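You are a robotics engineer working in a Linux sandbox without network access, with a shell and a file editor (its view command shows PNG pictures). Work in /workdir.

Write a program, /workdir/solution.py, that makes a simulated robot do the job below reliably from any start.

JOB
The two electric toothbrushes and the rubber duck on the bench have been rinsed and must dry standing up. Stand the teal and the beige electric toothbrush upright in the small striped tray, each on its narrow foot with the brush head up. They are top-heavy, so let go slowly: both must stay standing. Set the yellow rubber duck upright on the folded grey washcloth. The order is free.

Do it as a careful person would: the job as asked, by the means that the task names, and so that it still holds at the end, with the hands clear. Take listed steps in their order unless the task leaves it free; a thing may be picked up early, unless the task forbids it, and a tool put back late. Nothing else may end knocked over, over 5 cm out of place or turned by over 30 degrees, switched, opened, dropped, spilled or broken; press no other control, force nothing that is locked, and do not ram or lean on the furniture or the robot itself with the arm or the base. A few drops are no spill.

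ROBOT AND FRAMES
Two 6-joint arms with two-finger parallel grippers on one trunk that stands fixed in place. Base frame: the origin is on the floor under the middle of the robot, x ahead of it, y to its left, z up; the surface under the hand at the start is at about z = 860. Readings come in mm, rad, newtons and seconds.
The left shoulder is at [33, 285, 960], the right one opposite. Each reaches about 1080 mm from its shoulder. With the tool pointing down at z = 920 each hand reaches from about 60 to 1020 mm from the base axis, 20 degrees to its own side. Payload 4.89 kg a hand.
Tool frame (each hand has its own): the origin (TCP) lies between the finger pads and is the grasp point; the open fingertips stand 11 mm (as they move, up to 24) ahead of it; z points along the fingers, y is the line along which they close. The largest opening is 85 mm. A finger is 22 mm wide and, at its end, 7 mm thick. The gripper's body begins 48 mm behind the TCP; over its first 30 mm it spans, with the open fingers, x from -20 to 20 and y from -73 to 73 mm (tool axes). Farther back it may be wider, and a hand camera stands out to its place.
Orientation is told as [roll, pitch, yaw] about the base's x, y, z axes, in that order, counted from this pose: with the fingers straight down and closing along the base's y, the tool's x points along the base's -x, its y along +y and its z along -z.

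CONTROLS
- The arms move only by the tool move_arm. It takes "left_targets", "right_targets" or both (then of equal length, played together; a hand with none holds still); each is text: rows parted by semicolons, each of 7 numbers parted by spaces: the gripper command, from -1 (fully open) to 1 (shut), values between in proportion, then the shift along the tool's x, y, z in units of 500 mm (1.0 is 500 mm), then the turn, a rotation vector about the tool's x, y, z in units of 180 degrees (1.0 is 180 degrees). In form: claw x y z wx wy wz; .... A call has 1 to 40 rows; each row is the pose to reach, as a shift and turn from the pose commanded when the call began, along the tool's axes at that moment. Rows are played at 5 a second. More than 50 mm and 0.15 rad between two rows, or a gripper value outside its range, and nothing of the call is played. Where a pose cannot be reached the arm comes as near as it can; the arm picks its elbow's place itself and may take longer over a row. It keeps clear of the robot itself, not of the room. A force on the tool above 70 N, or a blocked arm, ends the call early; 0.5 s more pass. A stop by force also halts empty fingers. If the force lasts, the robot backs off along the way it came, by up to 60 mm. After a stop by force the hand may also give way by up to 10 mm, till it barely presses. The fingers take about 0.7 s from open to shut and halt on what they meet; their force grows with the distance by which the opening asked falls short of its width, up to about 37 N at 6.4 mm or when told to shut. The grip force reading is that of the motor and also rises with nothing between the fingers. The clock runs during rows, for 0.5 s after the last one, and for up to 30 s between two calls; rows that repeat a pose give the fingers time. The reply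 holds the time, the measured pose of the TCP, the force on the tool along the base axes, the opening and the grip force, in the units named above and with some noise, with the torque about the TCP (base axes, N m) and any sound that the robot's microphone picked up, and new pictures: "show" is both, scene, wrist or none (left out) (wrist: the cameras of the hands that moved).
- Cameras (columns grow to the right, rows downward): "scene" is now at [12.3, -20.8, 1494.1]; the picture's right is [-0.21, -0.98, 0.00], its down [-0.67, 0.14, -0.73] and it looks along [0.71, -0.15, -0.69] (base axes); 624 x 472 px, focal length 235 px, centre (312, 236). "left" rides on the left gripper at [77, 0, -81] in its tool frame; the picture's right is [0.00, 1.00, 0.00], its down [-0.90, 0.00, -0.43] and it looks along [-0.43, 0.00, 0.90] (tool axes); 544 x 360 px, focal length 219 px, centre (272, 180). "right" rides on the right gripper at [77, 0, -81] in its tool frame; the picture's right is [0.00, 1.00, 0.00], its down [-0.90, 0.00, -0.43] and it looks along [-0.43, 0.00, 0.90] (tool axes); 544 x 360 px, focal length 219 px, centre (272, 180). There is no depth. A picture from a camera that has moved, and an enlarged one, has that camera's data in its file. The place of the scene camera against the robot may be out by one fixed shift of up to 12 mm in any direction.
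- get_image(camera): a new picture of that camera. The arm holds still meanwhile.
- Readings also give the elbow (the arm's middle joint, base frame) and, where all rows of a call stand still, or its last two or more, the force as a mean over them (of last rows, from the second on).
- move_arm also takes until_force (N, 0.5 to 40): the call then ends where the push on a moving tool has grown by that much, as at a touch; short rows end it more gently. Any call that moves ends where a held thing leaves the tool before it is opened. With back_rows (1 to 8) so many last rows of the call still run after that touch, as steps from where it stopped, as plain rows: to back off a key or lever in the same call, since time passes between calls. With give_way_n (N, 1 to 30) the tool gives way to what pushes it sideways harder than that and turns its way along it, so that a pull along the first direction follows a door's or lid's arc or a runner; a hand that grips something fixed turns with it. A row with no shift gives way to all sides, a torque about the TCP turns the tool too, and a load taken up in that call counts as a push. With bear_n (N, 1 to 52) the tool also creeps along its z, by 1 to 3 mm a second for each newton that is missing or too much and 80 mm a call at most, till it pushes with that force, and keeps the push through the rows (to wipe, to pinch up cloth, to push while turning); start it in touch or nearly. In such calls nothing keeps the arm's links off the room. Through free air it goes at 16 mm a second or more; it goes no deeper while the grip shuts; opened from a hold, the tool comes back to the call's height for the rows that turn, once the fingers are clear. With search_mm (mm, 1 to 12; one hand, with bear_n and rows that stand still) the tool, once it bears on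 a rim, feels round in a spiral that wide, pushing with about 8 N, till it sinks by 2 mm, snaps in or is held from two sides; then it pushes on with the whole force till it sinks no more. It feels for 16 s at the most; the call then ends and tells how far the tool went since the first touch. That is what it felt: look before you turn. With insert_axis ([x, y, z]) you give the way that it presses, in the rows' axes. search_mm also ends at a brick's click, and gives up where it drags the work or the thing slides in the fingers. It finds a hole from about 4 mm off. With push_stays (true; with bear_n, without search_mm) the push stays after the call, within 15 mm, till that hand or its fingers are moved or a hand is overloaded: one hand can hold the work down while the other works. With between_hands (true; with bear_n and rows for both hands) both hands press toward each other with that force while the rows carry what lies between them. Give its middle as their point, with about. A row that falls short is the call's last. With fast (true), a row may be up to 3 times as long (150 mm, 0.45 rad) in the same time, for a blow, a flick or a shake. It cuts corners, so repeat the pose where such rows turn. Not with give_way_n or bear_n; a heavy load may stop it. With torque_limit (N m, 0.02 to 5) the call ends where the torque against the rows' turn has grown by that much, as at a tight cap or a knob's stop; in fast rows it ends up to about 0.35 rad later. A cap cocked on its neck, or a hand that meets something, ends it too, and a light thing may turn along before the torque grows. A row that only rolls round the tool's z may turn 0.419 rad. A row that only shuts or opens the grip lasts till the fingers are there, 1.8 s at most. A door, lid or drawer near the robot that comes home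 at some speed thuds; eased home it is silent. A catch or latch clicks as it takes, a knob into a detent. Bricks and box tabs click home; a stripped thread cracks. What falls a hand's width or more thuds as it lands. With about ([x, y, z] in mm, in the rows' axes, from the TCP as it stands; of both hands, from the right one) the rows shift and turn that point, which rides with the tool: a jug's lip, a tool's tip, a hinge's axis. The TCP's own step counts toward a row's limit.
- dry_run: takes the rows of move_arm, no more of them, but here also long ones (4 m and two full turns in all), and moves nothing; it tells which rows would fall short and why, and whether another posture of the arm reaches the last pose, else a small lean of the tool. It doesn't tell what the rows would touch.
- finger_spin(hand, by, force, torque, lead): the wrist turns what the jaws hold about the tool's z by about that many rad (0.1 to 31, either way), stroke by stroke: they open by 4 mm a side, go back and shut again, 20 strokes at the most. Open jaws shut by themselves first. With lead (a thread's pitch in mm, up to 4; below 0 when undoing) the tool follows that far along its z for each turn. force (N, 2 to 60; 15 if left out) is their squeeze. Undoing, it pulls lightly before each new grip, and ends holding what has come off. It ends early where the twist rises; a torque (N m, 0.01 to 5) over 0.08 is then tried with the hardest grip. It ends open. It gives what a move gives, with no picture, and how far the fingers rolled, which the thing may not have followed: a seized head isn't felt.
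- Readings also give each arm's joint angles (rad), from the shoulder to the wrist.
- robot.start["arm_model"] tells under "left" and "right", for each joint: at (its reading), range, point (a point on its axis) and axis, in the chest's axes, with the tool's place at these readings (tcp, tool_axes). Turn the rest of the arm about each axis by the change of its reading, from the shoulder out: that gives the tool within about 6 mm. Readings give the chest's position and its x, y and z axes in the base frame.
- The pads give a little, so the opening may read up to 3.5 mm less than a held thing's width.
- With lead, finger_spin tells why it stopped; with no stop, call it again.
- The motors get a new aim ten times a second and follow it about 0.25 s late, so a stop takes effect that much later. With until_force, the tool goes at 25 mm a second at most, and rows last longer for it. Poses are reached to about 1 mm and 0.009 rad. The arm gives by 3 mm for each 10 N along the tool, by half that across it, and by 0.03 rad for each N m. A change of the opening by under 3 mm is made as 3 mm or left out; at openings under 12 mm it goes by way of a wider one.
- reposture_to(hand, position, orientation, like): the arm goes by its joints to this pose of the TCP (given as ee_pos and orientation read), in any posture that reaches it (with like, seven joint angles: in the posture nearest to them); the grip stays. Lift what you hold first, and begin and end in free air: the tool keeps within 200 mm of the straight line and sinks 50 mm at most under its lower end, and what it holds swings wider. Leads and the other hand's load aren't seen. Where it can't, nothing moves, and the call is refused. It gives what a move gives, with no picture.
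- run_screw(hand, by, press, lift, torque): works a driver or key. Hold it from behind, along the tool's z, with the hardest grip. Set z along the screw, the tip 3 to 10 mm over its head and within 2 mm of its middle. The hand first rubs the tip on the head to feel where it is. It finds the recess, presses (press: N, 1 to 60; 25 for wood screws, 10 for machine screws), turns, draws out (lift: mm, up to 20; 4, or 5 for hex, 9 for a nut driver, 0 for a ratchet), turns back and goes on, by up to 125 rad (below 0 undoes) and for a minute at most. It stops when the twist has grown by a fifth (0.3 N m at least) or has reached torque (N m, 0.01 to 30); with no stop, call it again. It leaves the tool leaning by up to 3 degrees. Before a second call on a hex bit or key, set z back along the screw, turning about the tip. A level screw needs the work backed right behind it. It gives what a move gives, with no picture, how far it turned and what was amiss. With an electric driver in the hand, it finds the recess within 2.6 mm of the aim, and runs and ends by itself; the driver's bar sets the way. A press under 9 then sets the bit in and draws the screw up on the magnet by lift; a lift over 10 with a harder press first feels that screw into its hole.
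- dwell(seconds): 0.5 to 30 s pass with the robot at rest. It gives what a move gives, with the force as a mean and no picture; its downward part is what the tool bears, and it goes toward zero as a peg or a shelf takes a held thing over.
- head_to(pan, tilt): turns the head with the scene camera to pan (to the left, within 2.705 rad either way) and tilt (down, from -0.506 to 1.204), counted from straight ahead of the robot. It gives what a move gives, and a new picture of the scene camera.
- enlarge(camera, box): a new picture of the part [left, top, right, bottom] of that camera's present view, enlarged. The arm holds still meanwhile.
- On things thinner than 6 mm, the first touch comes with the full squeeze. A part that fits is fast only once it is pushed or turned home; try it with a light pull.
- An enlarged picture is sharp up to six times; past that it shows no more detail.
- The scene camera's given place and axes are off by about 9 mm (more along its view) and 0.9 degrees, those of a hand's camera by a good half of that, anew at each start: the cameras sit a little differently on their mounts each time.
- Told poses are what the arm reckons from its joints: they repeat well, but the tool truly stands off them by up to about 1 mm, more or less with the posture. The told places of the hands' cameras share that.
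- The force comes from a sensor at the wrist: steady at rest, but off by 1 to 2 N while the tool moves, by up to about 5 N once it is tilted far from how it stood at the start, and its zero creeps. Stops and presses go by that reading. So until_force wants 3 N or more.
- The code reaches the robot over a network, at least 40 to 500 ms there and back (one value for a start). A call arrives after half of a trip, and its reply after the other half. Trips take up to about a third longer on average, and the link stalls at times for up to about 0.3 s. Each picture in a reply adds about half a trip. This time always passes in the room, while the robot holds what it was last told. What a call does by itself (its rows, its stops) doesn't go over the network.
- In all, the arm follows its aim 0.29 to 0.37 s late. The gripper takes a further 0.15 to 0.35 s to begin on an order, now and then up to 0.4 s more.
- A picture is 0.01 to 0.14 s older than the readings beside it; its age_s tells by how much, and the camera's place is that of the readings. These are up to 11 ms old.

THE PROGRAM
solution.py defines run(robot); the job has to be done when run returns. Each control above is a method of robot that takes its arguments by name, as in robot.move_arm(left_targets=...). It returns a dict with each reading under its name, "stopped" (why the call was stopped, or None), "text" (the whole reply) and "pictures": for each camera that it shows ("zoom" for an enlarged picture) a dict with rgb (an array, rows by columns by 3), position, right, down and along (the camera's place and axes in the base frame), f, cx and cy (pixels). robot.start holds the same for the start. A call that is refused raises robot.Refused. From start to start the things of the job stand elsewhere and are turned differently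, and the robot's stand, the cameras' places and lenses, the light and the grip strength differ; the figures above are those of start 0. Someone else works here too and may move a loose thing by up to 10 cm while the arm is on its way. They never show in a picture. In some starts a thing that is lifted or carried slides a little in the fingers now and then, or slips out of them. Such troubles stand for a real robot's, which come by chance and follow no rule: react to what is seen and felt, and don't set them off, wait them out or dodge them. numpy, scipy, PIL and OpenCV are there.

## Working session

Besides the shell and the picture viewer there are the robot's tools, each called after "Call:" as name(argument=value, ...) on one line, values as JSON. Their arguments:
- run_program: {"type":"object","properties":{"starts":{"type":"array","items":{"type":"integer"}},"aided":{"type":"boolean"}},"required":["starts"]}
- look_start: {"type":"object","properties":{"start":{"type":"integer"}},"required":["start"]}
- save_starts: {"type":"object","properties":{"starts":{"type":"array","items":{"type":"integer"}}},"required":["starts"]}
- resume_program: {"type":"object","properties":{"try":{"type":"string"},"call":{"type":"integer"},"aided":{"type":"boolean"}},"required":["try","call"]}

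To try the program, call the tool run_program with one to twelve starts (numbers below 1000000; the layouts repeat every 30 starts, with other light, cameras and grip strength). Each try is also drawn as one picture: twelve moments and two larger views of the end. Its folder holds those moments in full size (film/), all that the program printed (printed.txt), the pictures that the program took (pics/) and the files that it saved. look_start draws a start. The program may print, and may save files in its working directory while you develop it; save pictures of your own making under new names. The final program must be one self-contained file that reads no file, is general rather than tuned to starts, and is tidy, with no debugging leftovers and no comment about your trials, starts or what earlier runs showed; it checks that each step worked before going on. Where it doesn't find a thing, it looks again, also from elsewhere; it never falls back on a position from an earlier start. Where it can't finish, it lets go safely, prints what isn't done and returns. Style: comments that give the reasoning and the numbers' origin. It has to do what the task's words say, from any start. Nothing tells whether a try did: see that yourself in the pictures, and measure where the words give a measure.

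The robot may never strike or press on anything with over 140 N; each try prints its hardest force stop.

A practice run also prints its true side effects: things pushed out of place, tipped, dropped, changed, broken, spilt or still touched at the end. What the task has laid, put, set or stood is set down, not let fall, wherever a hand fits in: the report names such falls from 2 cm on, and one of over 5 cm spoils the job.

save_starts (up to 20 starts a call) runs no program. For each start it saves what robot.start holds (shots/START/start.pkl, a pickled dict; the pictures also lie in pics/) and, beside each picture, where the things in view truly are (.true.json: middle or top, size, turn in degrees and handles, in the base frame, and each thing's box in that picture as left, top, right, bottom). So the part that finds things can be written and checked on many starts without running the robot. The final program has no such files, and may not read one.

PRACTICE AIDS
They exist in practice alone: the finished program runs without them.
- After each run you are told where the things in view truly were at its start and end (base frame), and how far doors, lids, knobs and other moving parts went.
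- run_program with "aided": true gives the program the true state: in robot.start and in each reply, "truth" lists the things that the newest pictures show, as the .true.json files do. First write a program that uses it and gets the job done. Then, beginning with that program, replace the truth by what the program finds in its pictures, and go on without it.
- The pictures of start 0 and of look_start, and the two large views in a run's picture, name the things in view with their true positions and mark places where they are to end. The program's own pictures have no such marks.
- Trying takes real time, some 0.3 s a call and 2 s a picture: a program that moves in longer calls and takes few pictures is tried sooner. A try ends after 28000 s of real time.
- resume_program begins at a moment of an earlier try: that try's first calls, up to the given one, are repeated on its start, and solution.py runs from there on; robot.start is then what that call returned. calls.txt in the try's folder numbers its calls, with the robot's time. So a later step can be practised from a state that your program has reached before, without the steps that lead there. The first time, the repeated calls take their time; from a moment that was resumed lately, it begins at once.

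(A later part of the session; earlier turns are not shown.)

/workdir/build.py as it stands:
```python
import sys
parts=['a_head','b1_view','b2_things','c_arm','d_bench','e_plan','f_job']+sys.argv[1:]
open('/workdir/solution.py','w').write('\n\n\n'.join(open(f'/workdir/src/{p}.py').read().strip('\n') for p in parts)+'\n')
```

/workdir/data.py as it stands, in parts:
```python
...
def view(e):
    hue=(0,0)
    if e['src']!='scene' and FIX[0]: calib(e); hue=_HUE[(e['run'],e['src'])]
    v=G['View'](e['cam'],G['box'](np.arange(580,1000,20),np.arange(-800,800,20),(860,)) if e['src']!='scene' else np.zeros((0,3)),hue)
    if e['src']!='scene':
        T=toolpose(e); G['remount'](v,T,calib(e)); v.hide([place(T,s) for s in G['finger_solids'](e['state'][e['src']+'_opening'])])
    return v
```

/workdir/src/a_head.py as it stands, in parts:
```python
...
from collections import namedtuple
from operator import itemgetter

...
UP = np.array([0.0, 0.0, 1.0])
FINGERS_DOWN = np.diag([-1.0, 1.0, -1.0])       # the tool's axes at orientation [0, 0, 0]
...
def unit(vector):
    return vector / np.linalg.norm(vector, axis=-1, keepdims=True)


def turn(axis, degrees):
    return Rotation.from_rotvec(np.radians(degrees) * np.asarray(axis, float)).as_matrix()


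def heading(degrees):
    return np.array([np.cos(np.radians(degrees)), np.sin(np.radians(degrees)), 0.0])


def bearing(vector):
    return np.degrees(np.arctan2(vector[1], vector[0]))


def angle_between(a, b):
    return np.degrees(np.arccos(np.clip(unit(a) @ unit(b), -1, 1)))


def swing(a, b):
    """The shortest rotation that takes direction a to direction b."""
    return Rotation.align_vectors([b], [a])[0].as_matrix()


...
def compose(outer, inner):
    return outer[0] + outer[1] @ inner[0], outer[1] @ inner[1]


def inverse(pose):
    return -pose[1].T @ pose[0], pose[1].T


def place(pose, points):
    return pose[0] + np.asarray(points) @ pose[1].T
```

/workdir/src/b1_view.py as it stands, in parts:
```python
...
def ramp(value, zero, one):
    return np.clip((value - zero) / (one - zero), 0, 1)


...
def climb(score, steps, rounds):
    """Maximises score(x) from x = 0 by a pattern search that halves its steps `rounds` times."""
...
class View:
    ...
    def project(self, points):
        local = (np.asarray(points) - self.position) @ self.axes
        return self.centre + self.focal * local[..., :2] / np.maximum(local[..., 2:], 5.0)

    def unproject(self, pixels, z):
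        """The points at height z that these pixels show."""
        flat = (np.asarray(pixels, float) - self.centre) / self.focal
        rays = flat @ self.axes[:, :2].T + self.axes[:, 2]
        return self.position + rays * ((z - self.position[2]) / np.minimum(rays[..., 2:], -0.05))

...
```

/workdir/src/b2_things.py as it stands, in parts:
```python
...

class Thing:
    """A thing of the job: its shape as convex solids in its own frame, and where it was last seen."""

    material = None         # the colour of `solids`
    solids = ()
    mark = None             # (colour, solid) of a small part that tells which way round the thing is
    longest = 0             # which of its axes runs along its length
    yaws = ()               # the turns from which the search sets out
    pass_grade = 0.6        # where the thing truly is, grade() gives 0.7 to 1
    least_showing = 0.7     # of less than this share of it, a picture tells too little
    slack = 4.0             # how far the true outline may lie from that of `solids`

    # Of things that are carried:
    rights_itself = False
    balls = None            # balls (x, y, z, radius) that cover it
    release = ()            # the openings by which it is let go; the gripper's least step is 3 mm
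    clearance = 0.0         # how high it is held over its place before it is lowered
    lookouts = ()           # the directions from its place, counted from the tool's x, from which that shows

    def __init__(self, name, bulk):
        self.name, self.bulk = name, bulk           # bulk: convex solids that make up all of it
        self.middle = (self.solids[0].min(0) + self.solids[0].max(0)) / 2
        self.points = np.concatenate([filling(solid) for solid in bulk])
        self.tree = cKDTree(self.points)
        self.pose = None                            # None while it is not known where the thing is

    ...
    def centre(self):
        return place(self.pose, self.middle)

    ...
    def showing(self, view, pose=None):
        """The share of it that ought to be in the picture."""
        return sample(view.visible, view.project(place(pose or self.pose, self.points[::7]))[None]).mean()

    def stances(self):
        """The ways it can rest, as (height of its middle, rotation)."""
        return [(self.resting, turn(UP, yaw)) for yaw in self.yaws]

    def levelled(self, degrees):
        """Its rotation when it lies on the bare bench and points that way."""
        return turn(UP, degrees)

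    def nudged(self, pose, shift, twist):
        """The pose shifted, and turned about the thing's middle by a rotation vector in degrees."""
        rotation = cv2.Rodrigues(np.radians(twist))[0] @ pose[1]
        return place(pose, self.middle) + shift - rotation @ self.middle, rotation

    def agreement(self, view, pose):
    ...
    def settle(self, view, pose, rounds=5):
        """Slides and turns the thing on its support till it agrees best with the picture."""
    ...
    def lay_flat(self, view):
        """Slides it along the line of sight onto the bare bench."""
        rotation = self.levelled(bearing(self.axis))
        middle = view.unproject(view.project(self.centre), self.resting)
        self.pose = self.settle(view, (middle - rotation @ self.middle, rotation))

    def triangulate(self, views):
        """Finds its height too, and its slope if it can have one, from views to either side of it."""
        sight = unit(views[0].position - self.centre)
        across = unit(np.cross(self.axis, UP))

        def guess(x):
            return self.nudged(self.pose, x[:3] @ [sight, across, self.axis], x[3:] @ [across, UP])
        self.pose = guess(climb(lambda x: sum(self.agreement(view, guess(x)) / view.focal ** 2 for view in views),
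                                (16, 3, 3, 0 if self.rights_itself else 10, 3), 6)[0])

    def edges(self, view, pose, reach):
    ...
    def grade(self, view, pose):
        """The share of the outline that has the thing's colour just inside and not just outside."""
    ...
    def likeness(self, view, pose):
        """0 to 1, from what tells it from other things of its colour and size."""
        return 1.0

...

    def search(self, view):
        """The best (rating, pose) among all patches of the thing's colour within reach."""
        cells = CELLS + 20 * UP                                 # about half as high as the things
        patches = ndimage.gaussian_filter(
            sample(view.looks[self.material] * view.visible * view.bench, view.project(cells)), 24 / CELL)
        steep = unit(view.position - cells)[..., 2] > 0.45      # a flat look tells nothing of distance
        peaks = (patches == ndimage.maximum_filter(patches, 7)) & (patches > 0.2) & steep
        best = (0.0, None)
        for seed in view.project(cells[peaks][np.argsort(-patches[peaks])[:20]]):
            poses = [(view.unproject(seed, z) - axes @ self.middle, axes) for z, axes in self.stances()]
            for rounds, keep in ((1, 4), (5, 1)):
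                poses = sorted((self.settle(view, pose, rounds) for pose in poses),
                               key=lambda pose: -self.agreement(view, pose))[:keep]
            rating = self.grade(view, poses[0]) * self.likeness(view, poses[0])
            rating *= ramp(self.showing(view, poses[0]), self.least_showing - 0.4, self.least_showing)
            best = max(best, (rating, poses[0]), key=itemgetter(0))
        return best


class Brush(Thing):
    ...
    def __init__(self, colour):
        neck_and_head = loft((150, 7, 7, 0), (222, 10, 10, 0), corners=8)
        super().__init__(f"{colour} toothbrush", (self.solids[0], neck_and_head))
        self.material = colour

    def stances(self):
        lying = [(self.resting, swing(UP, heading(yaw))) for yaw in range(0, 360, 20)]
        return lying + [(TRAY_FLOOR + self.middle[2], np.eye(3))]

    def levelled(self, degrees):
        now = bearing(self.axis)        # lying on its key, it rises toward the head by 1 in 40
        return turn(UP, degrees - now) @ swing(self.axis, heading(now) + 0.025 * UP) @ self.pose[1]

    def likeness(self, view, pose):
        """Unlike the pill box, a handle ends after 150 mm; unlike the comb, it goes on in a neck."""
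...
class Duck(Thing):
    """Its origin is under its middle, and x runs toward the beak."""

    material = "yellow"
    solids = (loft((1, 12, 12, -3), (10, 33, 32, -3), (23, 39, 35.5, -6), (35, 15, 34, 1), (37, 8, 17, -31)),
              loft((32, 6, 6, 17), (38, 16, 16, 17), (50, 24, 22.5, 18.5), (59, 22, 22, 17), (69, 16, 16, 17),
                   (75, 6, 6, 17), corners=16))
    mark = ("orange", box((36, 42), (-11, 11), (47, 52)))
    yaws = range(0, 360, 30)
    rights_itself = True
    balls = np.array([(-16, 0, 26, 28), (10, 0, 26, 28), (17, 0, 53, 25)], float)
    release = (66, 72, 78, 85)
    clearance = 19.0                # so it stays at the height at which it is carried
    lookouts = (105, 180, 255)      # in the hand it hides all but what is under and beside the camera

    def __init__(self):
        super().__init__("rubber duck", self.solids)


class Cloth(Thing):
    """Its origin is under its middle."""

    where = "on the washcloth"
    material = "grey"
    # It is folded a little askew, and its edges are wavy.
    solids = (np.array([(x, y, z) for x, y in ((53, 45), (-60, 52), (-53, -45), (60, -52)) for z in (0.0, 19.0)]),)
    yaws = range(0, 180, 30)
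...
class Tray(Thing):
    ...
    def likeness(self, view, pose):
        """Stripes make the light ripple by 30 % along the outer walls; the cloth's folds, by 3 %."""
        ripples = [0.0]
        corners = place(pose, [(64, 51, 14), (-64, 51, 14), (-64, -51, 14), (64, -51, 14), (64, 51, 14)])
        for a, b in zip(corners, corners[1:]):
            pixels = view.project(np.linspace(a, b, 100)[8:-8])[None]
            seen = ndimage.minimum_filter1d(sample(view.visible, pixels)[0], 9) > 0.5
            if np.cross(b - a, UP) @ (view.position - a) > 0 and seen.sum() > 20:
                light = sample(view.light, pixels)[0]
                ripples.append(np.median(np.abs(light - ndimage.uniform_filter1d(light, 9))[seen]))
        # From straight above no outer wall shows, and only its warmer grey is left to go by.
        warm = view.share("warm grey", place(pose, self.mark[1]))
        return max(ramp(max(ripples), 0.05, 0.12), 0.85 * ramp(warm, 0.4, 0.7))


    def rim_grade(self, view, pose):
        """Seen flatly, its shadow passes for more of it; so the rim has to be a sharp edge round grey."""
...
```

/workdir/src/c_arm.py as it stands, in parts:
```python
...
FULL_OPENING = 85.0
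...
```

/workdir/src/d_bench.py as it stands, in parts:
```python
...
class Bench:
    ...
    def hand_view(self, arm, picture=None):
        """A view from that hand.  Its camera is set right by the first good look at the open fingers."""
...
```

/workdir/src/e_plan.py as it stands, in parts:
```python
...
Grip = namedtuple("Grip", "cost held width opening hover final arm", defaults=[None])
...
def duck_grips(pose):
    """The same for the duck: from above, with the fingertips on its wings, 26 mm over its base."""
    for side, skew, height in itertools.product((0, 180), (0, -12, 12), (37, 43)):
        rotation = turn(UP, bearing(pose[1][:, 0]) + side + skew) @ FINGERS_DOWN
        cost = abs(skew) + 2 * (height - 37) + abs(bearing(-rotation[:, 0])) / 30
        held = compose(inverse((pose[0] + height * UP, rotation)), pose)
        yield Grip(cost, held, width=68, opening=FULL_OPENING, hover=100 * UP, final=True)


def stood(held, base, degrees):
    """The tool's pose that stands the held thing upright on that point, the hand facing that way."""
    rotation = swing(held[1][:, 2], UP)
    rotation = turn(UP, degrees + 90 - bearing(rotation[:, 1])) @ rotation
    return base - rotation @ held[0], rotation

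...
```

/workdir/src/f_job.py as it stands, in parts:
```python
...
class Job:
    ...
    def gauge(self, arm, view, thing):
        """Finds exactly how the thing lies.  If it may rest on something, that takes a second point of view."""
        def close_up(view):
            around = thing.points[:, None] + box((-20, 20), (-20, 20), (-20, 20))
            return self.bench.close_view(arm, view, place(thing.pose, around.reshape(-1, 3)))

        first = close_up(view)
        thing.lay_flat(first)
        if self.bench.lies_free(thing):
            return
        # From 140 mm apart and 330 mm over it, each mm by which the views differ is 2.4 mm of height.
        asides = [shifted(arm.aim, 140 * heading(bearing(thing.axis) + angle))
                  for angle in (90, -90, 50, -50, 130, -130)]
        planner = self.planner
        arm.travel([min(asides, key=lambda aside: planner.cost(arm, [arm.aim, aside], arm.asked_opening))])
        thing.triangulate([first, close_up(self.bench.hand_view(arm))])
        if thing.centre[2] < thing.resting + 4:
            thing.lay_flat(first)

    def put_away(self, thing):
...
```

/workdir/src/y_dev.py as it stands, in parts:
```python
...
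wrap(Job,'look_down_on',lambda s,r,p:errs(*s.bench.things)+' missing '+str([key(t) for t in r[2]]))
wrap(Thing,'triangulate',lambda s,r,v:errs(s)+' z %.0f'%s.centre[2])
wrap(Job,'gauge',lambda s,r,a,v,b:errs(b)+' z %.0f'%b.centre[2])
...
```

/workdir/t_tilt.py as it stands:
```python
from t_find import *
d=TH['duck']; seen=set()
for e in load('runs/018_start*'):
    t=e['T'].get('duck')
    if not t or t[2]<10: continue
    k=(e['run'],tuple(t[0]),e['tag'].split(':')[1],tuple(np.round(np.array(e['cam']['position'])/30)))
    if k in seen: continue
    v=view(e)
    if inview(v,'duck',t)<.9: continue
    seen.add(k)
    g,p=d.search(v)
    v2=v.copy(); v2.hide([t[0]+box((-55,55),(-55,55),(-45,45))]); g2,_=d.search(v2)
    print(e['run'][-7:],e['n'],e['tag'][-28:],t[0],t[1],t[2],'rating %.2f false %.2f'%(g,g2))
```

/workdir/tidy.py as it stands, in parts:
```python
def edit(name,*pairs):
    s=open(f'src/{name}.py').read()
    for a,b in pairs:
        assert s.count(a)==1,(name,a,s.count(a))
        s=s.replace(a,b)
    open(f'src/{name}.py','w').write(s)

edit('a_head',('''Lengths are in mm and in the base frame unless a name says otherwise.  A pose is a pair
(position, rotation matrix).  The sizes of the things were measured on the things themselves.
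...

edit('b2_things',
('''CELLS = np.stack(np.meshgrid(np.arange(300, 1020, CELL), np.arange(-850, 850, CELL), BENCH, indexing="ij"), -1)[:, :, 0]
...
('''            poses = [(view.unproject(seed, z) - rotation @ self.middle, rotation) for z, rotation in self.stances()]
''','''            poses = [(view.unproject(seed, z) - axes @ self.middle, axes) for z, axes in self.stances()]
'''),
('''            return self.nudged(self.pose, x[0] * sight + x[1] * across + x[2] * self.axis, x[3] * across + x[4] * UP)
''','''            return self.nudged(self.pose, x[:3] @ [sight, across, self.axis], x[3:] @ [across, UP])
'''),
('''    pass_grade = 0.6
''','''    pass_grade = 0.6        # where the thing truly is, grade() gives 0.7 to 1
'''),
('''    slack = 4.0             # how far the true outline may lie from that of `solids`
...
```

View /workdir/v/a.png

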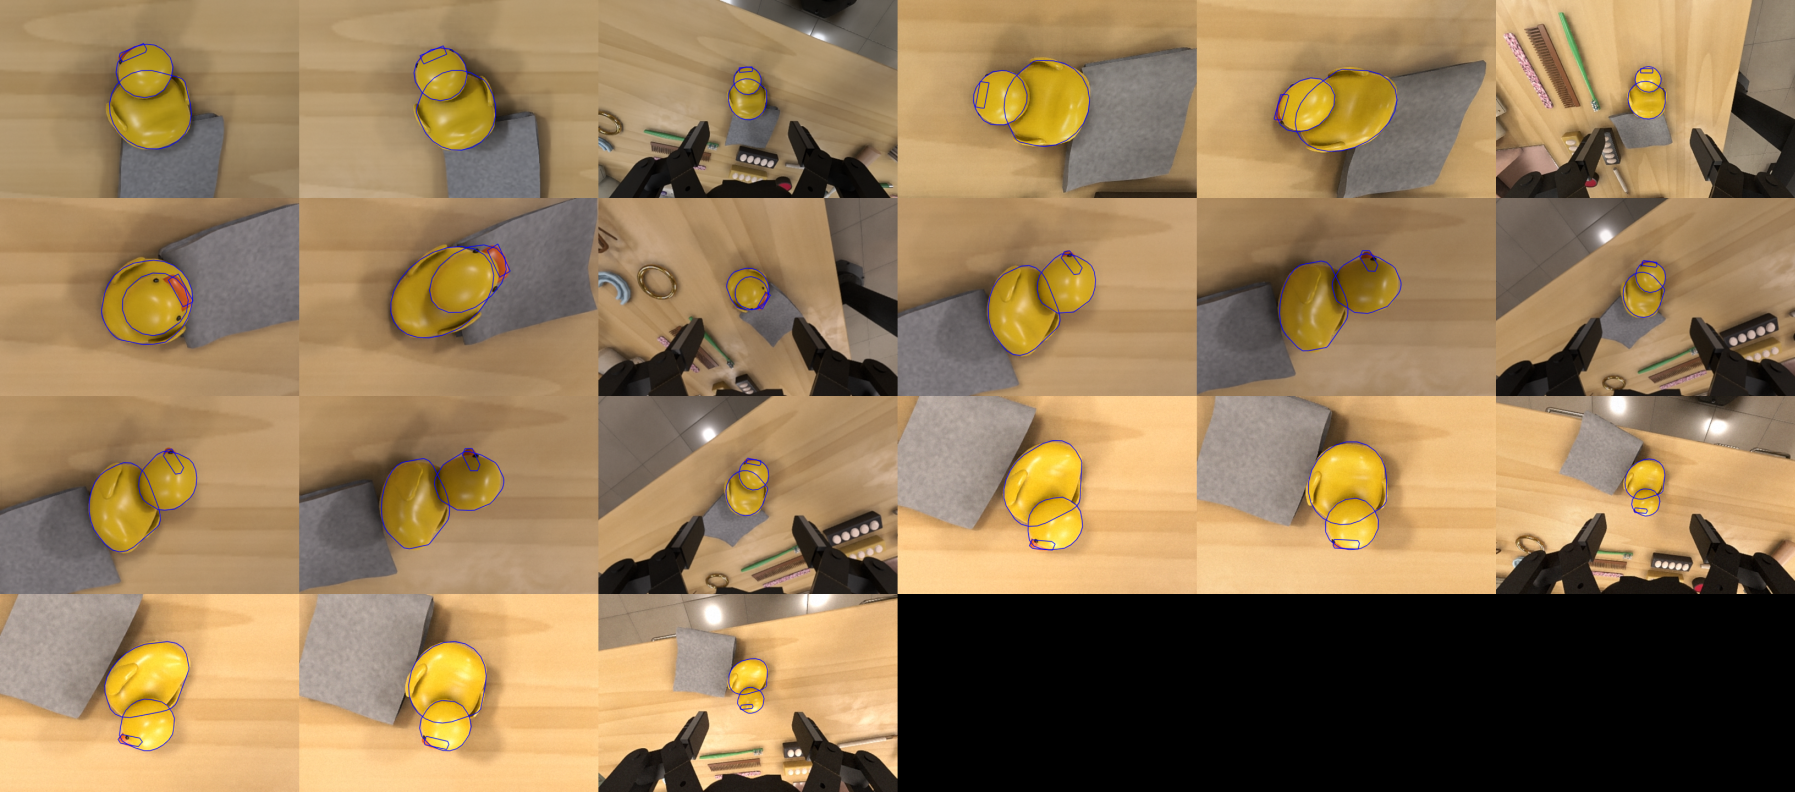

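```bash
cd /workdir && cat > ed1.py <<'E'
exec(open('tidy.py').read().split("edit('a_head'")[0])
edit('b2_things',
('''class Thing:
''','''def winnow(poses, refine, score):
    """Refines all poses roughly and the most promising ones finely, and returns the best."""
    for rounds, keep in ((1, 4), (5, 1)):
        poses = sorted((refine(pose, rounds) for pose in poses), key=score, reverse=True)[:keep]
    return poses[0]


class Thing:
'''),
('''    rights_itself = False
''','''    slants = ()             # the rotations from which a fit sets out where it may lean on something
'''),
('''        """Finds its height too, and its slope if it can have one, from views to either side of it."""
        sight = unit(views[0].position - self.centre)
        across = unit(np.cross(self.axis, UP))

        def guess(x):
            return self.nudged(self.pose, x[:3] @ [sight, across, self.axis], x[3:] @ [across, UP])
        self.pose = guess(climb(lambda x: sum(self.agreement(view, guess(x)) / view.focal ** 2 for view in views),
                                (16, 3, 3, 0 if self.rights_itself else 10, 3), 6)[0])
''','''        """Finds its height and its slope too, from views to either side of it."""
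        sight = unit(views[0].position - self.centre)
        across = unit(np.cross(self.axis, UP))

        def agreement(pose):
            return sum(self.agreement(view, pose) / view.focal ** 2 for view in views)

        def refine(pose, rounds):
            def guess(x):
                return self.nudged(pose, x[:3] @ [sight, across, self.axis], x[3:] @ [across, UP, self.axis])
            return guess(climb(lambda x: agreement(guess(x)), (16, 4, 4, 12, 12, 12), rounds)[0])
        self.pose = winnow([self.pose, *(self.centred(self.centre, axes) for axes in self.slants)], refine, agreement)
'''),
('''    def nudged(self, pose, shift, twist):
        """The pose shifted, and turned about the thing's middle by a rotation vector in degrees."""
        rotation = cv2.Rodrigues(np.radians(twist))[0] @ pose[1]
        return place(pose, self.middle) + shift - rotation @ self.middle, rotation
''','''    def centred(self, centre, rotation):
        return centre - rotation @ self.middle, rotation

    def nudged(self, pose, shift, twist):
        """The pose shifted, and turned about the thing's middle by a rotation vector in degrees."""
        return self.centred(place(pose, self.middle) + shift, cv2.Rodrigues(np.radians(twist))[0] @ pose[1])
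'''),
('''        rotation = self.levelled(bearing(self.axis))
        middle = view.unproject(view.project(self.centre), self.resting)
        self.pose = self.settle(view, (middle - rotation @ self.middle, rotation))
''','''        centre = view.unproject(view.project(self.centre), self.resting)
        self.pose = self.settle(view, self.centred(centre, self.levelled(bearing(self.axis))))
'''),
('''    def search(self, view):
''','''    def search(self, view, stances=None):
'''),
('''            poses = [(view.unproject(seed, z) - axes @ self.middle, axes) for z, axes in self.stances()]
            for rounds, keep in ((1, 4), (5, 1)):
                poses = sorted((self.settle(view, pose, rounds) for pose in poses),
                               key=lambda pose: -self.agreement(view, pose))[:keep]
            rating = self.grade(view, poses[0]) * self.likeness(view, poses[0])
            rating *= ramp(self.showing(view, poses[0]), self.least_showing - 0.4, self.least_showing)
            best = max(best, (rating, poses[0]), key=itemgetter(0))
''','''            poses = [self.centred(view.unproject(seed, z), axes) for z, axes in stances or self.stances()]
            pose = winnow(poses, partial(self.settle, view), partial(self.agreement, view))
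            rating = self.grade(view, pose) * self.likeness(view, pose)
            rating *= ramp(self.showing(view, pose), self.least_showing - 0.4, self.least_showing)
            best = max(best, (rating, pose), key=itemgetter(0))
'''),
('''    rights_itself = True
''','''    slants = [turn(heading(way), 35) @ turn(UP, yaw) for way in range(0, 360, 60) for yaw in range(0, 360, 45)]
'''),
('''        super().__init__("rubber duck", self.solids)
''','''        super().__init__("rubber duck", self.solids)

    def search(self, view):
        """It rights itself on level ground, but stays aslant by up to 50 degrees on the cloth's edge."""
        upright = super().search(view)
        if 0.2 < upright[0] < 0.65:
            return max(upright, super().search(view, [(self.resting + 4, axes) for axes in self.slants]),
                       key=itemgetter(0))
        return upright
'''),
('''ramp(warm, 0.4, 0.7))


''','''ramp(warm, 0.4, 0.7))

'''))
edit('a_head',('from operator','from functools import partial\nfrom operator'))
edit('e_plan',
('''    """The same for the duck: from above, with the fingertips on its wings, 26 mm over its base."""
    for side, skew, height in itertools.product((0, 180), (0, -12, 12), (37, 43)):
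        rotation = turn(UP, bearing(pose[1][:, 0]) + side + skew) @ FINGERS_DOWN
        cost = abs(skew) + 2 * (height - 37) + abs(bearing(-rotation[:, 0])) / 30
        held = compose(inverse((pose[0] + height * UP, rotation)), pose)
        yield Grip(cost, held, width=68, opening=FULL_OPENING, hover=100 * UP, final=True)
''','''    """The same for the duck: from above, with the fingertips on its wings, 26 mm over its base.

    Aslant, it may have a wing on the bench; then it is taken by the head, the hand leaning half as much.
    """
    aslant = angle_between(pose[1][:, 2], UP) > 10
    holds = [(0, (18, 0, 53), 45)] if aslant else [(0, (0, 0, 26), 68), (12, (0, 0, 32), 68)]
    back = unit(pose[1][:, 2] + UP)
    for side, skew, (extra, spot, width) in itertools.product((0, 180), (0, -12, 12), holds):
        rotation = swing(pose[1][:, 2], back) @ pose[1] @ turn(UP, side + skew) @ FINGERS_DOWN
        cost = extra + abs(skew) + abs(bearing(-rotation[:, 0])) / 30
        held = compose(inverse((place(pose, spot) + 11 * back, rotation)), pose)
        yield Grip(cost, held, width, min(width + 26, FULL_OPENING), hover=100 * back, final=True)
'''))
E
python3 ed1.py && python3 build.py y_dev z_duck && awk 'length>115{print FILENAME": "FNR}' src/[a-f]*.py; python3 t_tilt.py | awk '{print $1,$2,$(NF-2),$NF}' | tr '\n' ';'
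```

```text
src/b2_things.py: 159
start15 63 0.92 0.00;start15 66 0.81 0.08;start15 70 0.95 0.00;start15 71 0.95 0.00;start15 73 0.98 0.00;start15 74 1.00 0.00;start15 76 0.93 0.00;start75 22 0.81 0.00;start75 25 0.80 0.10;start75 29 0.90 0.00;start75 35 0.85 0.00;start75 60 0.72 0.00;start75 62 0.70 0.00;start75 63 0.60 0.00;start75 65 0.89 0.00;start75 79 0.98 0.00;start75 84 0.72 0.00;start75 106 0.67 0.00;start75 111 0.85 0.10;start75 118 0.69 0.00;start75 120 0.96 0.00;start76 22 0.74 0.00;start76 25 0.97 0.31;start76 32 0.79 0.00;start76 34 1.00 0.00;start76 35 1.00 0.00;start76 37 0.84 0.00;start76 38 0.80 0.00;start76 40 0.91 0.00;start76 43 0.68 0.00;start76 52 0.40 0.00;start76 55 0.89 0.32;start76 59 0.99 0.00;start76 60 0.68 0.00;start76 62 0.73 0.00;start76 63 0.66 0.00;start76 65 0.92 0.00;start76 75 0.70 0.00;start76 76 0.67 0.00;start78 35 0.78 0.00;start78 38 0.98 0.11;start78 42 0.93 0.00;start78 43 0.86 0.00;start78 45 0.93 0.05;start78 46 0.87 0.00;start78 48 0.88 0.00;start78 51 0.73 0.00;start78 76 0.70 0.00;start78 79 0.93 0.10;start78 89 0.86 0.00;start78 90 0.69 0.00;start78 92 0.75 0.00;start78 93 0.81 0.00;start78 95 0.80 0.00;start78 98 0.68 0.00;
```

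```bash
cd /workdir && cat > ed2.py <<'E'
exec(open('tidy.py').read().split("edit('a_head'")[0])
edit('b2_things',
('''        self.pose = winnow([self.pose, *(self.centred(self.centre, axes) for axes in self.slants)], refine, agreement)
''','''        others = [self.centred(self.centre, rotation) for rotation in self.slants]
        self.pose = winnow([self.pose, *others], refine, agreement)
'''))
edit('f_job',
('''        thing.triangulate([first, close_up(self.bench.hand_view(arm))])
        if thing.centre[2] < thing.resting + 4:
            thing.lay_flat(first)
''','''        flat = thing.pose
        thing.triangulate([first, close_up(self.bench.hand_view(arm))])
        if thing.centre[2] < thing.resting + 4 and angle_between(thing.pose[1][:, 2], flat[1][:, 2]) < 10:
            thing.lay_flat(first)
'''))
E
python3 ed2.py && sed -i "s/errs(s)+' z %.0f'%s.centre\[2\])/errs(s)+' z %.0f tilt %.0f'%(s.centre[2],angle_between(s.pose[1][:,2],UP)))/" src/y_dev.py && python3 build.py y_dev z_duck && awk 'length>115{print FILENAME": "FNR}' src/[a-f]*.py
```

```text
(no output)
```

Call:
run_program(starts=[15,75,76,78,66,71], aided=true)

```text
start 15: the program ran to its end; ended at 157 s after 118 calls; force stops 0; side effects: none; picture: runs/019_start15/film.png
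truly, at the start (base frame, mm): electric toothbrush middle [754.0, -30.0, 877.0], turned 90.0 degrees; trinket tray top [627.0, 86.0, 864.0], turned 3.0 degrees; electric toothbrush middle [711.0, 285.0, 877.0], turned 90.0 degrees; rubber duck middle [681.0, -118.0, 898.0], turned -137.0 degrees; folded washcloth middle [710.0, -351.0, 870.0], turned -173.0 degrees; press-on nail stand middle [805.0, -300.0, 872.0], turned 90.0 degrees; striped tray middle [627.0, 86.0, 875.0], turned 3.0 degrees; gel brush middle [805.0, -138.0, 865.0], turned 96.0 degrees; makeup brush middle [795.0, 291.0, 866.0], turned 88.0 degrees; toothbrush head middle [822.0, 285.0, 880.0], turned 90.0 degrees; rechargeable battery middle [805.0, 130.0, 867.0], turned 110.0 degrees; toothbrush middle [805.0, -500.0, 868.0], turned 92.0 degrees; press-on nail stand middle [885.0, -300.0, 872.0], turned 90.0 degrees; makeup brush middle [845.0, 291.0, 866.0], turned 93.0 degrees; rechargeable battery middle [850.0, 130.0, 867.0], turned 100.0 degrees; gel polish pot middle [895.0, -180.0, 869.0], turned 90.0 degrees
truly, at the end (base frame, mm): electric toothbrush middle [754.0, -30.0, 877.0], turned 90.0 degrees; trinket tray top [627.0, 86.0, 864.0], turned 3.0 degrees; electric toothbrush middle [711.0, 285.0, 877.0], turned 90.0 degrees; rubber duck middle [708.0, -346.0, 919.0], turned -88.0 degrees; folded washcloth middle [711.0, -349.0, 870.0], turned -173.0 degrees
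truly, parts that move: nail lamp key slides from 0 (shut) to 2 (open) mm: -0 at the start, -0 to -0 on the way, -0 at the end; nails drawer slides from 0 (shut) to 285 (open) mm: 0 at the start, 0 to 0 on the way, 0 at the end; dental drawer slides from 0 (shut) to 285 (open) mm: 0 at the start, 0 to 0 on the way, 0 at the end; uv start key slides from 0 (shut) to 2 (open) mm: -0 at the start, -0 to -0 on the way, -0 at the end; uv sanitizer lid turns from 0 (shut) to 105 (open) degrees: -0 at the start, -0 to -0 on the way, -0 at the end

start 75: the program ran to its end; ended at 183 s after 121 calls; force stops 0; side effects: none; picture: runs/019_start75/film.png
truly, at the start (base frame, mm): electric toothbrush middle [754.0, -30.0, 877.0], turned 90.0 degrees; trinket tray top [627.0, 86.0, 864.0], turned 3.0 degrees; electric toothbrush middle [711.0, 285.0, 877.0], turned 90.0 degrees; rubber duck middle [681.0, -118.0, 898.0], turned -137.0 degrees; folded washcloth middle [710.0, -351.0, 870.0], turned -173.0 degrees; striped tray middle [627.0, 86.0, 875.0], turned 3.0 degrees; makeup brush middle [795.0, 291.0, 866.0], turned 88.0 degrees; toothbrush head middle [822.0, 285.0, 880.0], turned 90.0 degrees; rechargeable battery middle [805.0, 130.0, 867.0], turned 110.0 degrees; makeup brush middle [845.0, 291.0, 866.0], turned 93.0 degrees; rechargeable battery middle [850.0, 130.0, 867.0], turned 100.0 degrees; fizzy tablet middle [845.0, 420.0, 863.0], turned 90.0 degrees; press-on nail stand middle [805.0, -300.0, 872.0], turned 90.0 degrees; gel brush middle [805.0, -138.0, 865.0], turned 96.0 degrees; fizzy tablet middle [845.0, 460.0, 863.0], turned 90.0 degrees; sunday lid middle [799.0, 547.0, 888.0], turned to -0.0 degrees (shut 0.0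, open 120.0)
truly, at the end (base frame, mm): electric toothbrush middle [754.0, -30.0, 877.0], turned 90.0 degrees; trinket tray top [627.0, 86.0, 864.0], turned 3.0 degrees; electric toothbrush middle [711.0, 285.0, 877.0], turned 90.0 degrees; rubber duck middle [710.0, -349.0, 919.0], turned -103.0 degrees; folded washcloth middle [710.0, -350.0, 870.0], turned -174.0 degrees
truly, parts that move: sunday lid turns from 0 (shut) to 120 (open) degrees: -0 at the start, -0 to -0 on the way, -0 at the end; nail lamp key slides from 0 (shut) to 2 (open) mm: -0 at the start, -0 to -0 on the way, -0 at the end; nails drawer slides from 0 (shut) to 285 (open) mm: 0 at the start, 0 to 0 on the way, 0 at the end; toothbrush power key slides from 0 (shut) to 2 (open) mm: 0.2 at the start, 0.2 to 0.2 on the way, 0.2 at the end; dental drawer slides from 0 (shut) to 285 (open) mm: 0 at the start, 0 to 0 on the way, 0 at the end; uv sanitizer lid turns from 0 (shut) to 105 (open) degrees: -0 at the start, -0 to -0 on the way, -0 at the end; uv start key slides from 0 (shut) to 2 (open) mm: -0 at the start, -0 to -0 on the way, -0 at the end; ultrasonic cleaner lid turns from 0 (shut) to 105 (open) degrees: -0 at the start, -0 to -0 on the way, -0 at the end

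start 76: the program ran to its end; ended at 202 s after 150 calls; force stops 0; side effects: none; picture: runs/019_start76/film.png
truly, at the start (base frame, mm): electric toothbrush middle [704.0, -80.0, 877.0], turned 90.0 degrees; trinket tray top [632.0, 68.0, 864.0], turned -92.0 degrees; electric toothbrush middle [661.0, 235.0, 877.0], turned 90.0 degrees; rubber duck middle [545.0, -100.0, 898.0], turned 158.0 degrees; folded washcloth middle [598.0, -567.0, 870.0], turned -70.0 degrees; striped tray middle [632.0, 68.0, 875.0], turned -92.0 degrees; press-on nail stand middle [755.0, -350.0, 872.0], turned 90.0 degrees; rechargeable battery middle [755.0, 80.0, 867.0], turned 110.0 degrees; makeup brush middle [745.0, 241.0, 866.0], turned 88.0 degrees; toothbrush head middle [772.0, 235.0, 880.0], turned 90.0 degrees; press-on nail stand middle [835.0, -350.0, 872.0], turned 90.0 degrees; gel brush middle [755.0, -188.0, 865.0], turned 96.0 degrees; toothbrush middle [755.0, -550.0, 868.0], turned 92.0 degrees; rechargeable battery middle [800.0, 80.0, 867.0], turned 100.0 degrees; makeup brush middle [795.0, 241.0, 866.0], turned 93.0 degrees; gel polish pot middle [845.0, -230.0, 869.0], turned 90.0 degrees
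truly, at the end (base frame, mm): electric toothbrush middle [704.0, -80.0, 877.0], turned 90.0 degrees; trinket tray top [632.0, 68.0, 864.0], turned -92.0 degrees; electric toothbrush middle [661.0, 235.0, 877.0], turned 90.0 degrees; rubber duck middle [596.0, -570.0, 919.0], turned 136.0 degrees; folded washcloth middle [599.0, -569.0, 870.0], turned -69.0 degrees
truly, parts that move: nail lamp key slides from 0 (shut) to 2 (open) mm: -0 at the start, -0 to -0 on the way, -0 at the end; nails drawer slides from 0 (shut) to 285 (open) mm: 0 at the start, 0 to 0 on the way, 0 at the end; dental drawer slides from 0 (shut) to 285 (open) mm: 0 at the start, 0 to 0 on the way, 0 at the end; ultrasonic start key slides from 0 (shut) to 2 (open) mm: -0 at the start, -0 to -0 on the way, -0 at the end; ultrasonic cleaner lid turns from 0 (shut) to 105 (open) degrees: -0 at the start, -0 to -0 on the way, -0 at the end; uv start key slides from 0 (shut) to 2 (open) mm: -0 at the start, -0 to -0 on the way, -0 at the end; uv sanitizer lid turns from 0 (shut) to 105 (open) degrees: -0 at the start, -0 to -0 on the way, -0 at the end

start 78: the program ran to its end; ended at 263 s after 145 calls; force stops 0; side effects: none; picture: runs/019_start78/film.png
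truly, at the start (base frame, mm): electric toothbrush middle [754.0, -30.0, 877.0], turned 90.0 degrees; trinket tray top [590.0, 110.0, 864.0], turned -161.0 degrees; electric toothbrush middle [711.0, 285.0, 877.0], turned 90.0 degrees; rubber duck middle [560.0, -57.0, 898.0], turned -7.0 degrees; folded washcloth middle [554.0, -493.0, 870.0], turned 158.0 degrees; striped tray middle [590.0, 110.0, 875.0], turned -161.0 degrees; press-on nail stand middle [805.0, -300.0, 872.0], turned 90.0 degrees; toothbrush middle [805.0, -500.0, 868.0], turned 92.0 degrees; rechargeable battery middle [805.0, 131.0, 867.0], turned 110.0 degrees; press-on nail stand middle [885.0, -300.0, 872.0], turned 90.0 degrees; makeup brush middle [795.0, 292.0, 866.0], turned 88.0 degrees; gel brush middle [805.0, -137.0, 865.0], turned 96.0 degrees; toothbrush head middle [822.0, 285.0, 880.0], turned 90.0 degrees; comb middle [860.0, -500.0, 862.0], turned 92.0 degrees; rechargeable battery middle [850.0, 131.0, 867.0], turned 100.0 degrees; makeup brush middle [845.0, 292.0, 866.0], turned 93.0 degrees
truly, at the end (base frame, mm): electric toothbrush middle [754.0, -30.0, 877.0], turned 90.0 degrees; trinket tray top [590.0, 110.0, 864.0], turned -161.0 degrees; electric toothbrush middle [711.0, 285.0, 877.0], turned 90.0 degrees; rubber duck middle [550.0, -487.0, 919.0], turned 17.0 degrees; folded washcloth middle [552.0, -494.0, 870.0], turned 157.0 degrees
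truly, parts that move: nails drawer slides from 0 (shut) to 285 (open) mm: 0 at the start, 0 to 0 on the way, 0 at the end; dental drawer slides from 0 (shut) to 285 (open) mm: 0 at the start, 0 to 0 on the way, 0 at the end; uv start key slides from 0 (shut) to 2 (open) mm: -0 at the start, -0 to -0 on the way, -0 at the end

start 66: the program ran to its end; ended at 184 s after 121 calls; force stops 0; side effects: none; picture: runs/019_start66/film.png
truly, at the start (base frame, mm): electric toothbrush middle [804.0, -80.0, 877.0], turned 90.0 degrees; trinket tray top [613.0, -43.0, 864.0], turned -90.0 degrees; electric toothbrush middle [761.0, 235.0, 877.0], turned 90.0 degrees; rubber duck middle [646.0, -232.0, 898.0], turned 82.0 degrees; folded washcloth middle [733.0, -437.0, 870.0], turned 82.0 degrees; striped tray middle [613.0, -43.0, 875.0], turned -90.0 degrees; makeup brush middle [845.0, 241.0, 866.0], turned 88.0 degrees; toothbrush head middle [872.0, 235.0, 880.0], turned 90.0 degrees; press-on nail stand middle [855.0, -350.0, 872.0], turned 90.0 degrees; rechargeable battery middle [855.0, 80.0, 867.0], turned 110.0 degrees
truly, at the end (base frame, mm): electric toothbrush middle [804.0, -80.0, 877.0], turned 90.0 degrees; trinket tray top [613.0, -43.0, 864.0], turned -90.0 degrees; electric toothbrush middle [761.0, 235.0, 877.0], turned 90.0 degrees; rubber duck middle [733.0, -440.0, 919.0], turned 76.0 degrees; folded washcloth middle [733.0, -437.0, 870.0], turned 82.0 degrees
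truly, parts that move: nails drawer slides from 0 (shut) to 285 (open) mm: 0 at the start, 0 to 0 on the way, 0 at the end; dental drawer slides from 0 (shut) to 285 (open) mm: 0 at the start, 0 to 0 on the way, 0 at the end; uv start key slides from 0 (shut) to 2 (open) mm: -0 at the start, -0 to -0 on the way, -0 at the end; uv sanitizer lid turns from 0 (shut) to 105 (open) degrees: -0 at the start, -0 to -0 on the way, -0 at the end

start 71: the program ran to its end; ended at 206 s after 166 calls; force stops 0; side effects: none; picture: runs/019_start71/film.png
truly, at the start (base frame, mm): electric toothbrush middle [754.0, -30.0, 877.0], turned 90.0 degrees; trinket tray top [578.0, 20.0, 864.0], turned -96.0 degrees; electric toothbrush middle [711.0, 285.0, 877.0], turned 90.0 degrees; rubber duck middle [584.0, -155.0, 898.0], turned -167.0 degrees; folded washcloth middle [614.0, -348.0, 870.0], turned 68.0 degrees; striped tray middle [578.0, 20.0, 875.0], turned -96.0 degrees; press-on nail stand middle [805.0, -300.0, 872.0], turned 90.0 degrees; rechargeable battery middle [805.0, 130.0, 867.0], turned 110.0 degrees; makeup brush middle [795.0, 291.0, 866.0], turned 88.0 degrees; toothbrush head middle [822.0, 285.0, 880.0], turned 90.0 degrees; gel brush middle [805.0, -138.0, 865.0], turned 96.0 degrees; toothbrush middle [805.0, -500.0, 868.0], turned 92.0 degrees; rechargeable battery middle [850.0, 130.0, 867.0], turned 100.0 degrees; makeup brush middle [845.0, 291.0, 866.0], turned 93.0 degrees; press-on nail stand middle [885.0, -300.0, 872.0], turned 90.0 degrees; gel polish pot middle [895.0, -180.0, 869.0], turned 90.0 degrees
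truly, at the end (base frame, mm): electric toothbrush middle [754.0, -30.0, 877.0], turned 90.0 degrees; trinket tray top [578.0, 20.0, 864.0], turned -96.0 degrees; electric toothbrush middle [711.0, 285.0, 877.0], turned 90.0 degrees; rubber duck middle [615.0, -355.0, 919.0], turned 103.0 degrees; folded washcloth middle [619.0, -349.0, 870.0], turned 69.0 degrees
truly, parts that move: nails drawer slides from 0 (shut) to 285 (open) mm: 0 at the start, 0 to 0 on the way, 0 at the end; dental drawer slides from 0 (shut) to 285 (open) mm: 0 at the start, 0 to 0 on the way, 0 at the end; uv start key slides from 0 (shut) to 2 (open) mm: -0 at the start, -0 to -0 on the way, -0 at the end
```

```bash
cd /workdir && for s in 15 75 76 78 66 71; do echo == $s; cut -c1-130 runs/019_start$s/log.txt | grep -v -e skip -e survey -e look_down -e still_there -e staged -e ^start -e END -e J.gauge | head -30; done
```

```text
== 15
15 L.take 0.1s right cost 15 lean 90 open 85.0 s 25 opening 68.0
DROP [-51.  32.   0.] (array([ 652., -323.,  919.]), -136.0, 0)
33 T.triangulate 1.1s duck [-4 3 3] -1 z 903 tilt 2
40 L.take 0.1s right cost 13 lean 89 open 85.0 s 25 opening 67.5
DROP [-65. -20.   0.] (array([ 622., -380.,  900.]), -130.0, 42)
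58 T.triangulate 1.2s duck [18 4 13] -1 z 894 tilt 40
65 L.take 0.1s right cost 12 lean 70 open 71 s 52 opening 41.9
DROP [  6. -63.   0.] (array([ 692., -454.,  898.]), -90.0, 0)
87 L.take 0.1s right cost 16 lean 90 open 85.0 s 25 opening 68.0
94 L.let_go 0.0s [ 709.  -345.8  881.9] heading -267
96 J.confirm 0.0s duck [1 0 0] -1
# 118 Not done: the beige toothbrush does not stand in the striped tray.
# 118 Not done: the teal toothbrush does not stand in the striped tray.
== 75
15 L.take 0.1s right cost 15 lean 90 open 85.0 s 25 opening 68.0
DROP [  3. -56.   0.] (array([ 690., -448.,  896.]), -99.0, 71)
33 T.triangulate 1.1s duck [12 32 22] 7 z 893 tilt 67
40 L.take 0.1s right cost 15 lean 56 open 71 s 52 opening 42.2
DROP [-32. -56.   0.] (array([ 689., -448.,  900.]), -108.0, 36)
58 T.triangulate 1.2s duck [ 0 19 9] -0 z 890 tilt 35
65 L.take 0.1s right cost 15 lean 73 open 71 s 52 opening 42.9
DROP [31. 49.  0.] (array([ 732., -302.,  919.]), -104.0, 0)
83 T.triangulate 1.2s duck [1 0 1] -5 z 901 tilt 3
90 L.take 0.1s right cost 16 lean 88 open 85.0 s 25 opening 68.4
97 L.let_go 0.0s [ 709.5 -347.3  881.5] heading 70
99 J.confirm 0.1s duck [-0 2 0] -6
# 121 Not done: the beige toothbrush does not stand in the striped tray.
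# 121 Not done: the teal toothbrush does not stand in the striped tray.
== 76
   # 12 STOP stopped in row 2 (right hand): the force on the tool changed by as much as was asked; the 
# 13 Setback: the fingers met something beside the rubber duck.
27 L.take 0.1s right cost 11 lean 90 open 85.0 s 25 opening 67.5
   # 28 STOP stopped in row 5 (right hand): the held thing left the tool; the commanded pose is now the
# 30 Setback: stopped in row 5 (right hand): the held thing left the tool.
44 L.take 0.1s right cost 11 lean 90 open 85.0 s 25 opening 67.9
DROP [-72.  14.   0.] (array([ 611., -657.,  904.]), 142.0, 40)
62 T.triangulate 1.0s duck [-8 19 9] -1 z 886 tilt 40
69 L.take 0.1s right cost 13 lean 70 open 71 s 52 opening 42.7
DROP [56. 15.  0.] (array([ 545., -489.,  901.]), 138.0, 21)
93 T.triangulate 1.1s duck [ 3 -15  2] 1 z 885 tilt 22
100 L.take 0.1s right cost 11 lean 79 open 71 s 52 opening 42.3
DROP [-57.   5.   0.] (array([ 603., -617.,  919.]), 136.0, 0)
118 T.triangulate 1.1s duck [ 1 -0 -0] -1 z 900 tilt 2
125 L.take 0.1s right cost 13 lean 89 open 85.0 s 25 opening 67.5
132 L.let_go 0.0s [ 595.2 -568.1  883.1] heading -44
134 J.confirm 0.1s duck [-1 2 2] -4
# 150 Not done: the beige toothbrush does not stand in the striped tray.
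# 150 Not done: the teal toothbrush does not stand in the striped tray.
== 78
15 L.take 0.1s right cost 13 lean 90 open 85.0 s 25 opening 67.5
DROP [ 1. 66.  0.] (array([ 595., -414.,  904.]), -71.0, 38)
33 T.triangulate 1.0s duck [-16 -19 11] -3 z 888 tilt 41
40 L.take 0.1s right cost 14 lean 70 open 71 s 52 opening 42.4
DROP [ 2. 56.  0.] (array([ 593., -411.,  901.]), -12.0, 30)
62 T.triangulate 1.0s duck [-11 -14  6] 1 z 886 tilt 29
69 L.take 0.1s right cost 11 lean 76 open 71 s 52 opening 41.6
   # 70 STOP stopped in row 9 (right hand): the held thing left the tool; the commanded pose is now the
# 72 Setback: stopped in row 9 (right hand): the held thing left the tool.
82 T.triangulate 1.0s duck [-5 2 1] -0 z 881 tilt 1
89 L.take 0.1s right cost 13 lean 90 open 85.0 s 25 opening 67.5
DROP [ 44. -49.   0.] (array([ 570., -552.,  919.]), 17.0, 0)
113 T.triangulate 1.1s duck [-5 2 1] -0 z 901 tilt 4
120 L.take 0.1s right cost 11 lean 88 open 85.0 s 25 opening 67.5
127 L.let_go 0.0s [ 549.4 -489.3  882.4] heading 17
129 J.confirm 0.1s duck [-1 -2 1] 1
# 145 Not done: the beige toothbrush does not stand in the striped tray.
# 145 Not done: the teal toothbrush does not stand in the striped tray.
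== 66
15 L.take 0.1s right cost 15 lean 90 open 85.0 s 25 opening 67.6
DROP [-55.  27.   0.] (array([ 705., -524.,  904.]), 72.0, 44)
33 T.triangulate 1.0s duck [-2 25 11] 2 z 887 tilt 45
40 L.take 0.1s right cost 16 lean 68 open 71 s 52 opening 43.2
DROP [-51. -12.   0.] (array([ 740., -482.,  919.]), 76.0, 0)
58 T.triangulate 1.0s duck [3 0 0] -2 z 900 tilt 3
65 L.take 0.1s right cost 16 lean 88 open 85.0 s 25 opening 68.0
DROP [56. 31.  0.] (array([ 711., -382.,  919.]), 76.0, 0)
83 T.triangulate 1.1s duck [ 2 -1 -0] -4 z 900 tilt 4
90 L.take 0.1s right cost 15 lean 88 open 85.0 s 25 opening 68.4
97 L.let_go 0.0s [ 735.  -441.6  881.7] heading 70
99 J.confirm 0.1s duck [ 2 -2 0] -6
# 121 Not done: the beige toothbrush does not stand in the striped tray.
# 121 Not done: the teal toothbrush does not stand in the striped tray.
== 71
11 T.triangulate 1.1s duck [5 1 0] -6 z 880 tilt 5
18 L.take 0.1s right cost 12 lean 90 open 85.0 s 25 opening 68.0
DROP [-51.   0.   0.] (array([ 562., -428.,  898.]), -162.0, 65)
36 T.triangulate 1.1s duck [25 24 14] 16 z 889 tilt 59
43 L.take 0.1s right cost 11 lean 60 open 71 s 52 opening 41.3
   # 66 STOP stopped in row 10 (right hand): the force on the tool changed by as much as was asked; the
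68 L.let_go 0.0s [ 587.6 -404.2  909.7] heading 39
# 68 Setback: the washcloth is out of sight or does not stay in one place.
78 T.triangulate 1.1s duck [5 9 1] -6 z 883 tilt 17
85 L.take 0.1s right cost 10 lean 82 open 71 s 52 opening 42.9
DROP [-76. -34.   0.] (array([ 601., -438.,  903.]), 122.0, 39)
103 T.triangulate 1.2s duck [14 19 9] -3 z 887 tilt 38
110 L.take 0.1s right cost 13 lean 71 open 71 s 52 opening 41.6
DROP [-4. 62.  0.] (array([ 532., -314.,  901.]), 98.0, 42)
134 T.triangulate 1.1s duck [ 27 -10  8] -2 z 887 tilt 45
141 L.take 0.1s right cost 16 lean 68 open 71 s 52 opening 42.4
148 L.let_go 0.0s [ 622.4 -350.5  881.2] heading -80
150 J.confirm 0.1s duck [ 7 5 -0] -3
# 166 Not done: the beige toothbrush does not stand in the striped tray.
# 166 Not done: the teal toothbrush does not stand in the striped tray.
```

```bash
cd /workdir && cat > ed3.py <<'E'
exec(open('tidy.py').read().split("edit('a_head'")[0])
edit('e_plan',('(18, 0, 53), 45)','(18, 0, 53), 43)'),('width + 26','width + 28'))
edit('b2_things',('by up to 50 degrees','by up to 70 degrees'))
E
python3 ed3.py && cat src/z_drop.py && python3 build.py y_dev z_drop
```

```text
def prelude(job,spy):
    import random
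    rnd=random.Random(int(spy.start['left_ee_pos'][0]*10))
    plan={'duck':(2,rnd.uniform(.1,.6)),'beige':(rnd.choice((1,2)),rnd.uniform(.5,1)),'teal':(2,rnd.uniform(.3,1))}
    count={}
    old=Load.carry
    def carry(self,*w,step=25):
        k=key(self.thing)
        if sys._getframe(1).f_code.co_name=='deliver':
            count[k]=count.get(k,0)+1
            if count[k]==plan[k][0]:
                arm=self.arm; ps=glide([arm.aim,*w],self.held[0],5); n=max(1,int(len(ps)*plan[k][1]))
                old(self,ps[n-1]); arm.grip(85,85,85,85,85,85,85,85,85,85); arm.asked_opening=85; spy.get_image(camera='scene')
                log('DROP',k,plan[k],spy.W.get(k)); raise Setback('staged drop '+k)
        old(self,*w,step=step)
    Load.carry=carry
```

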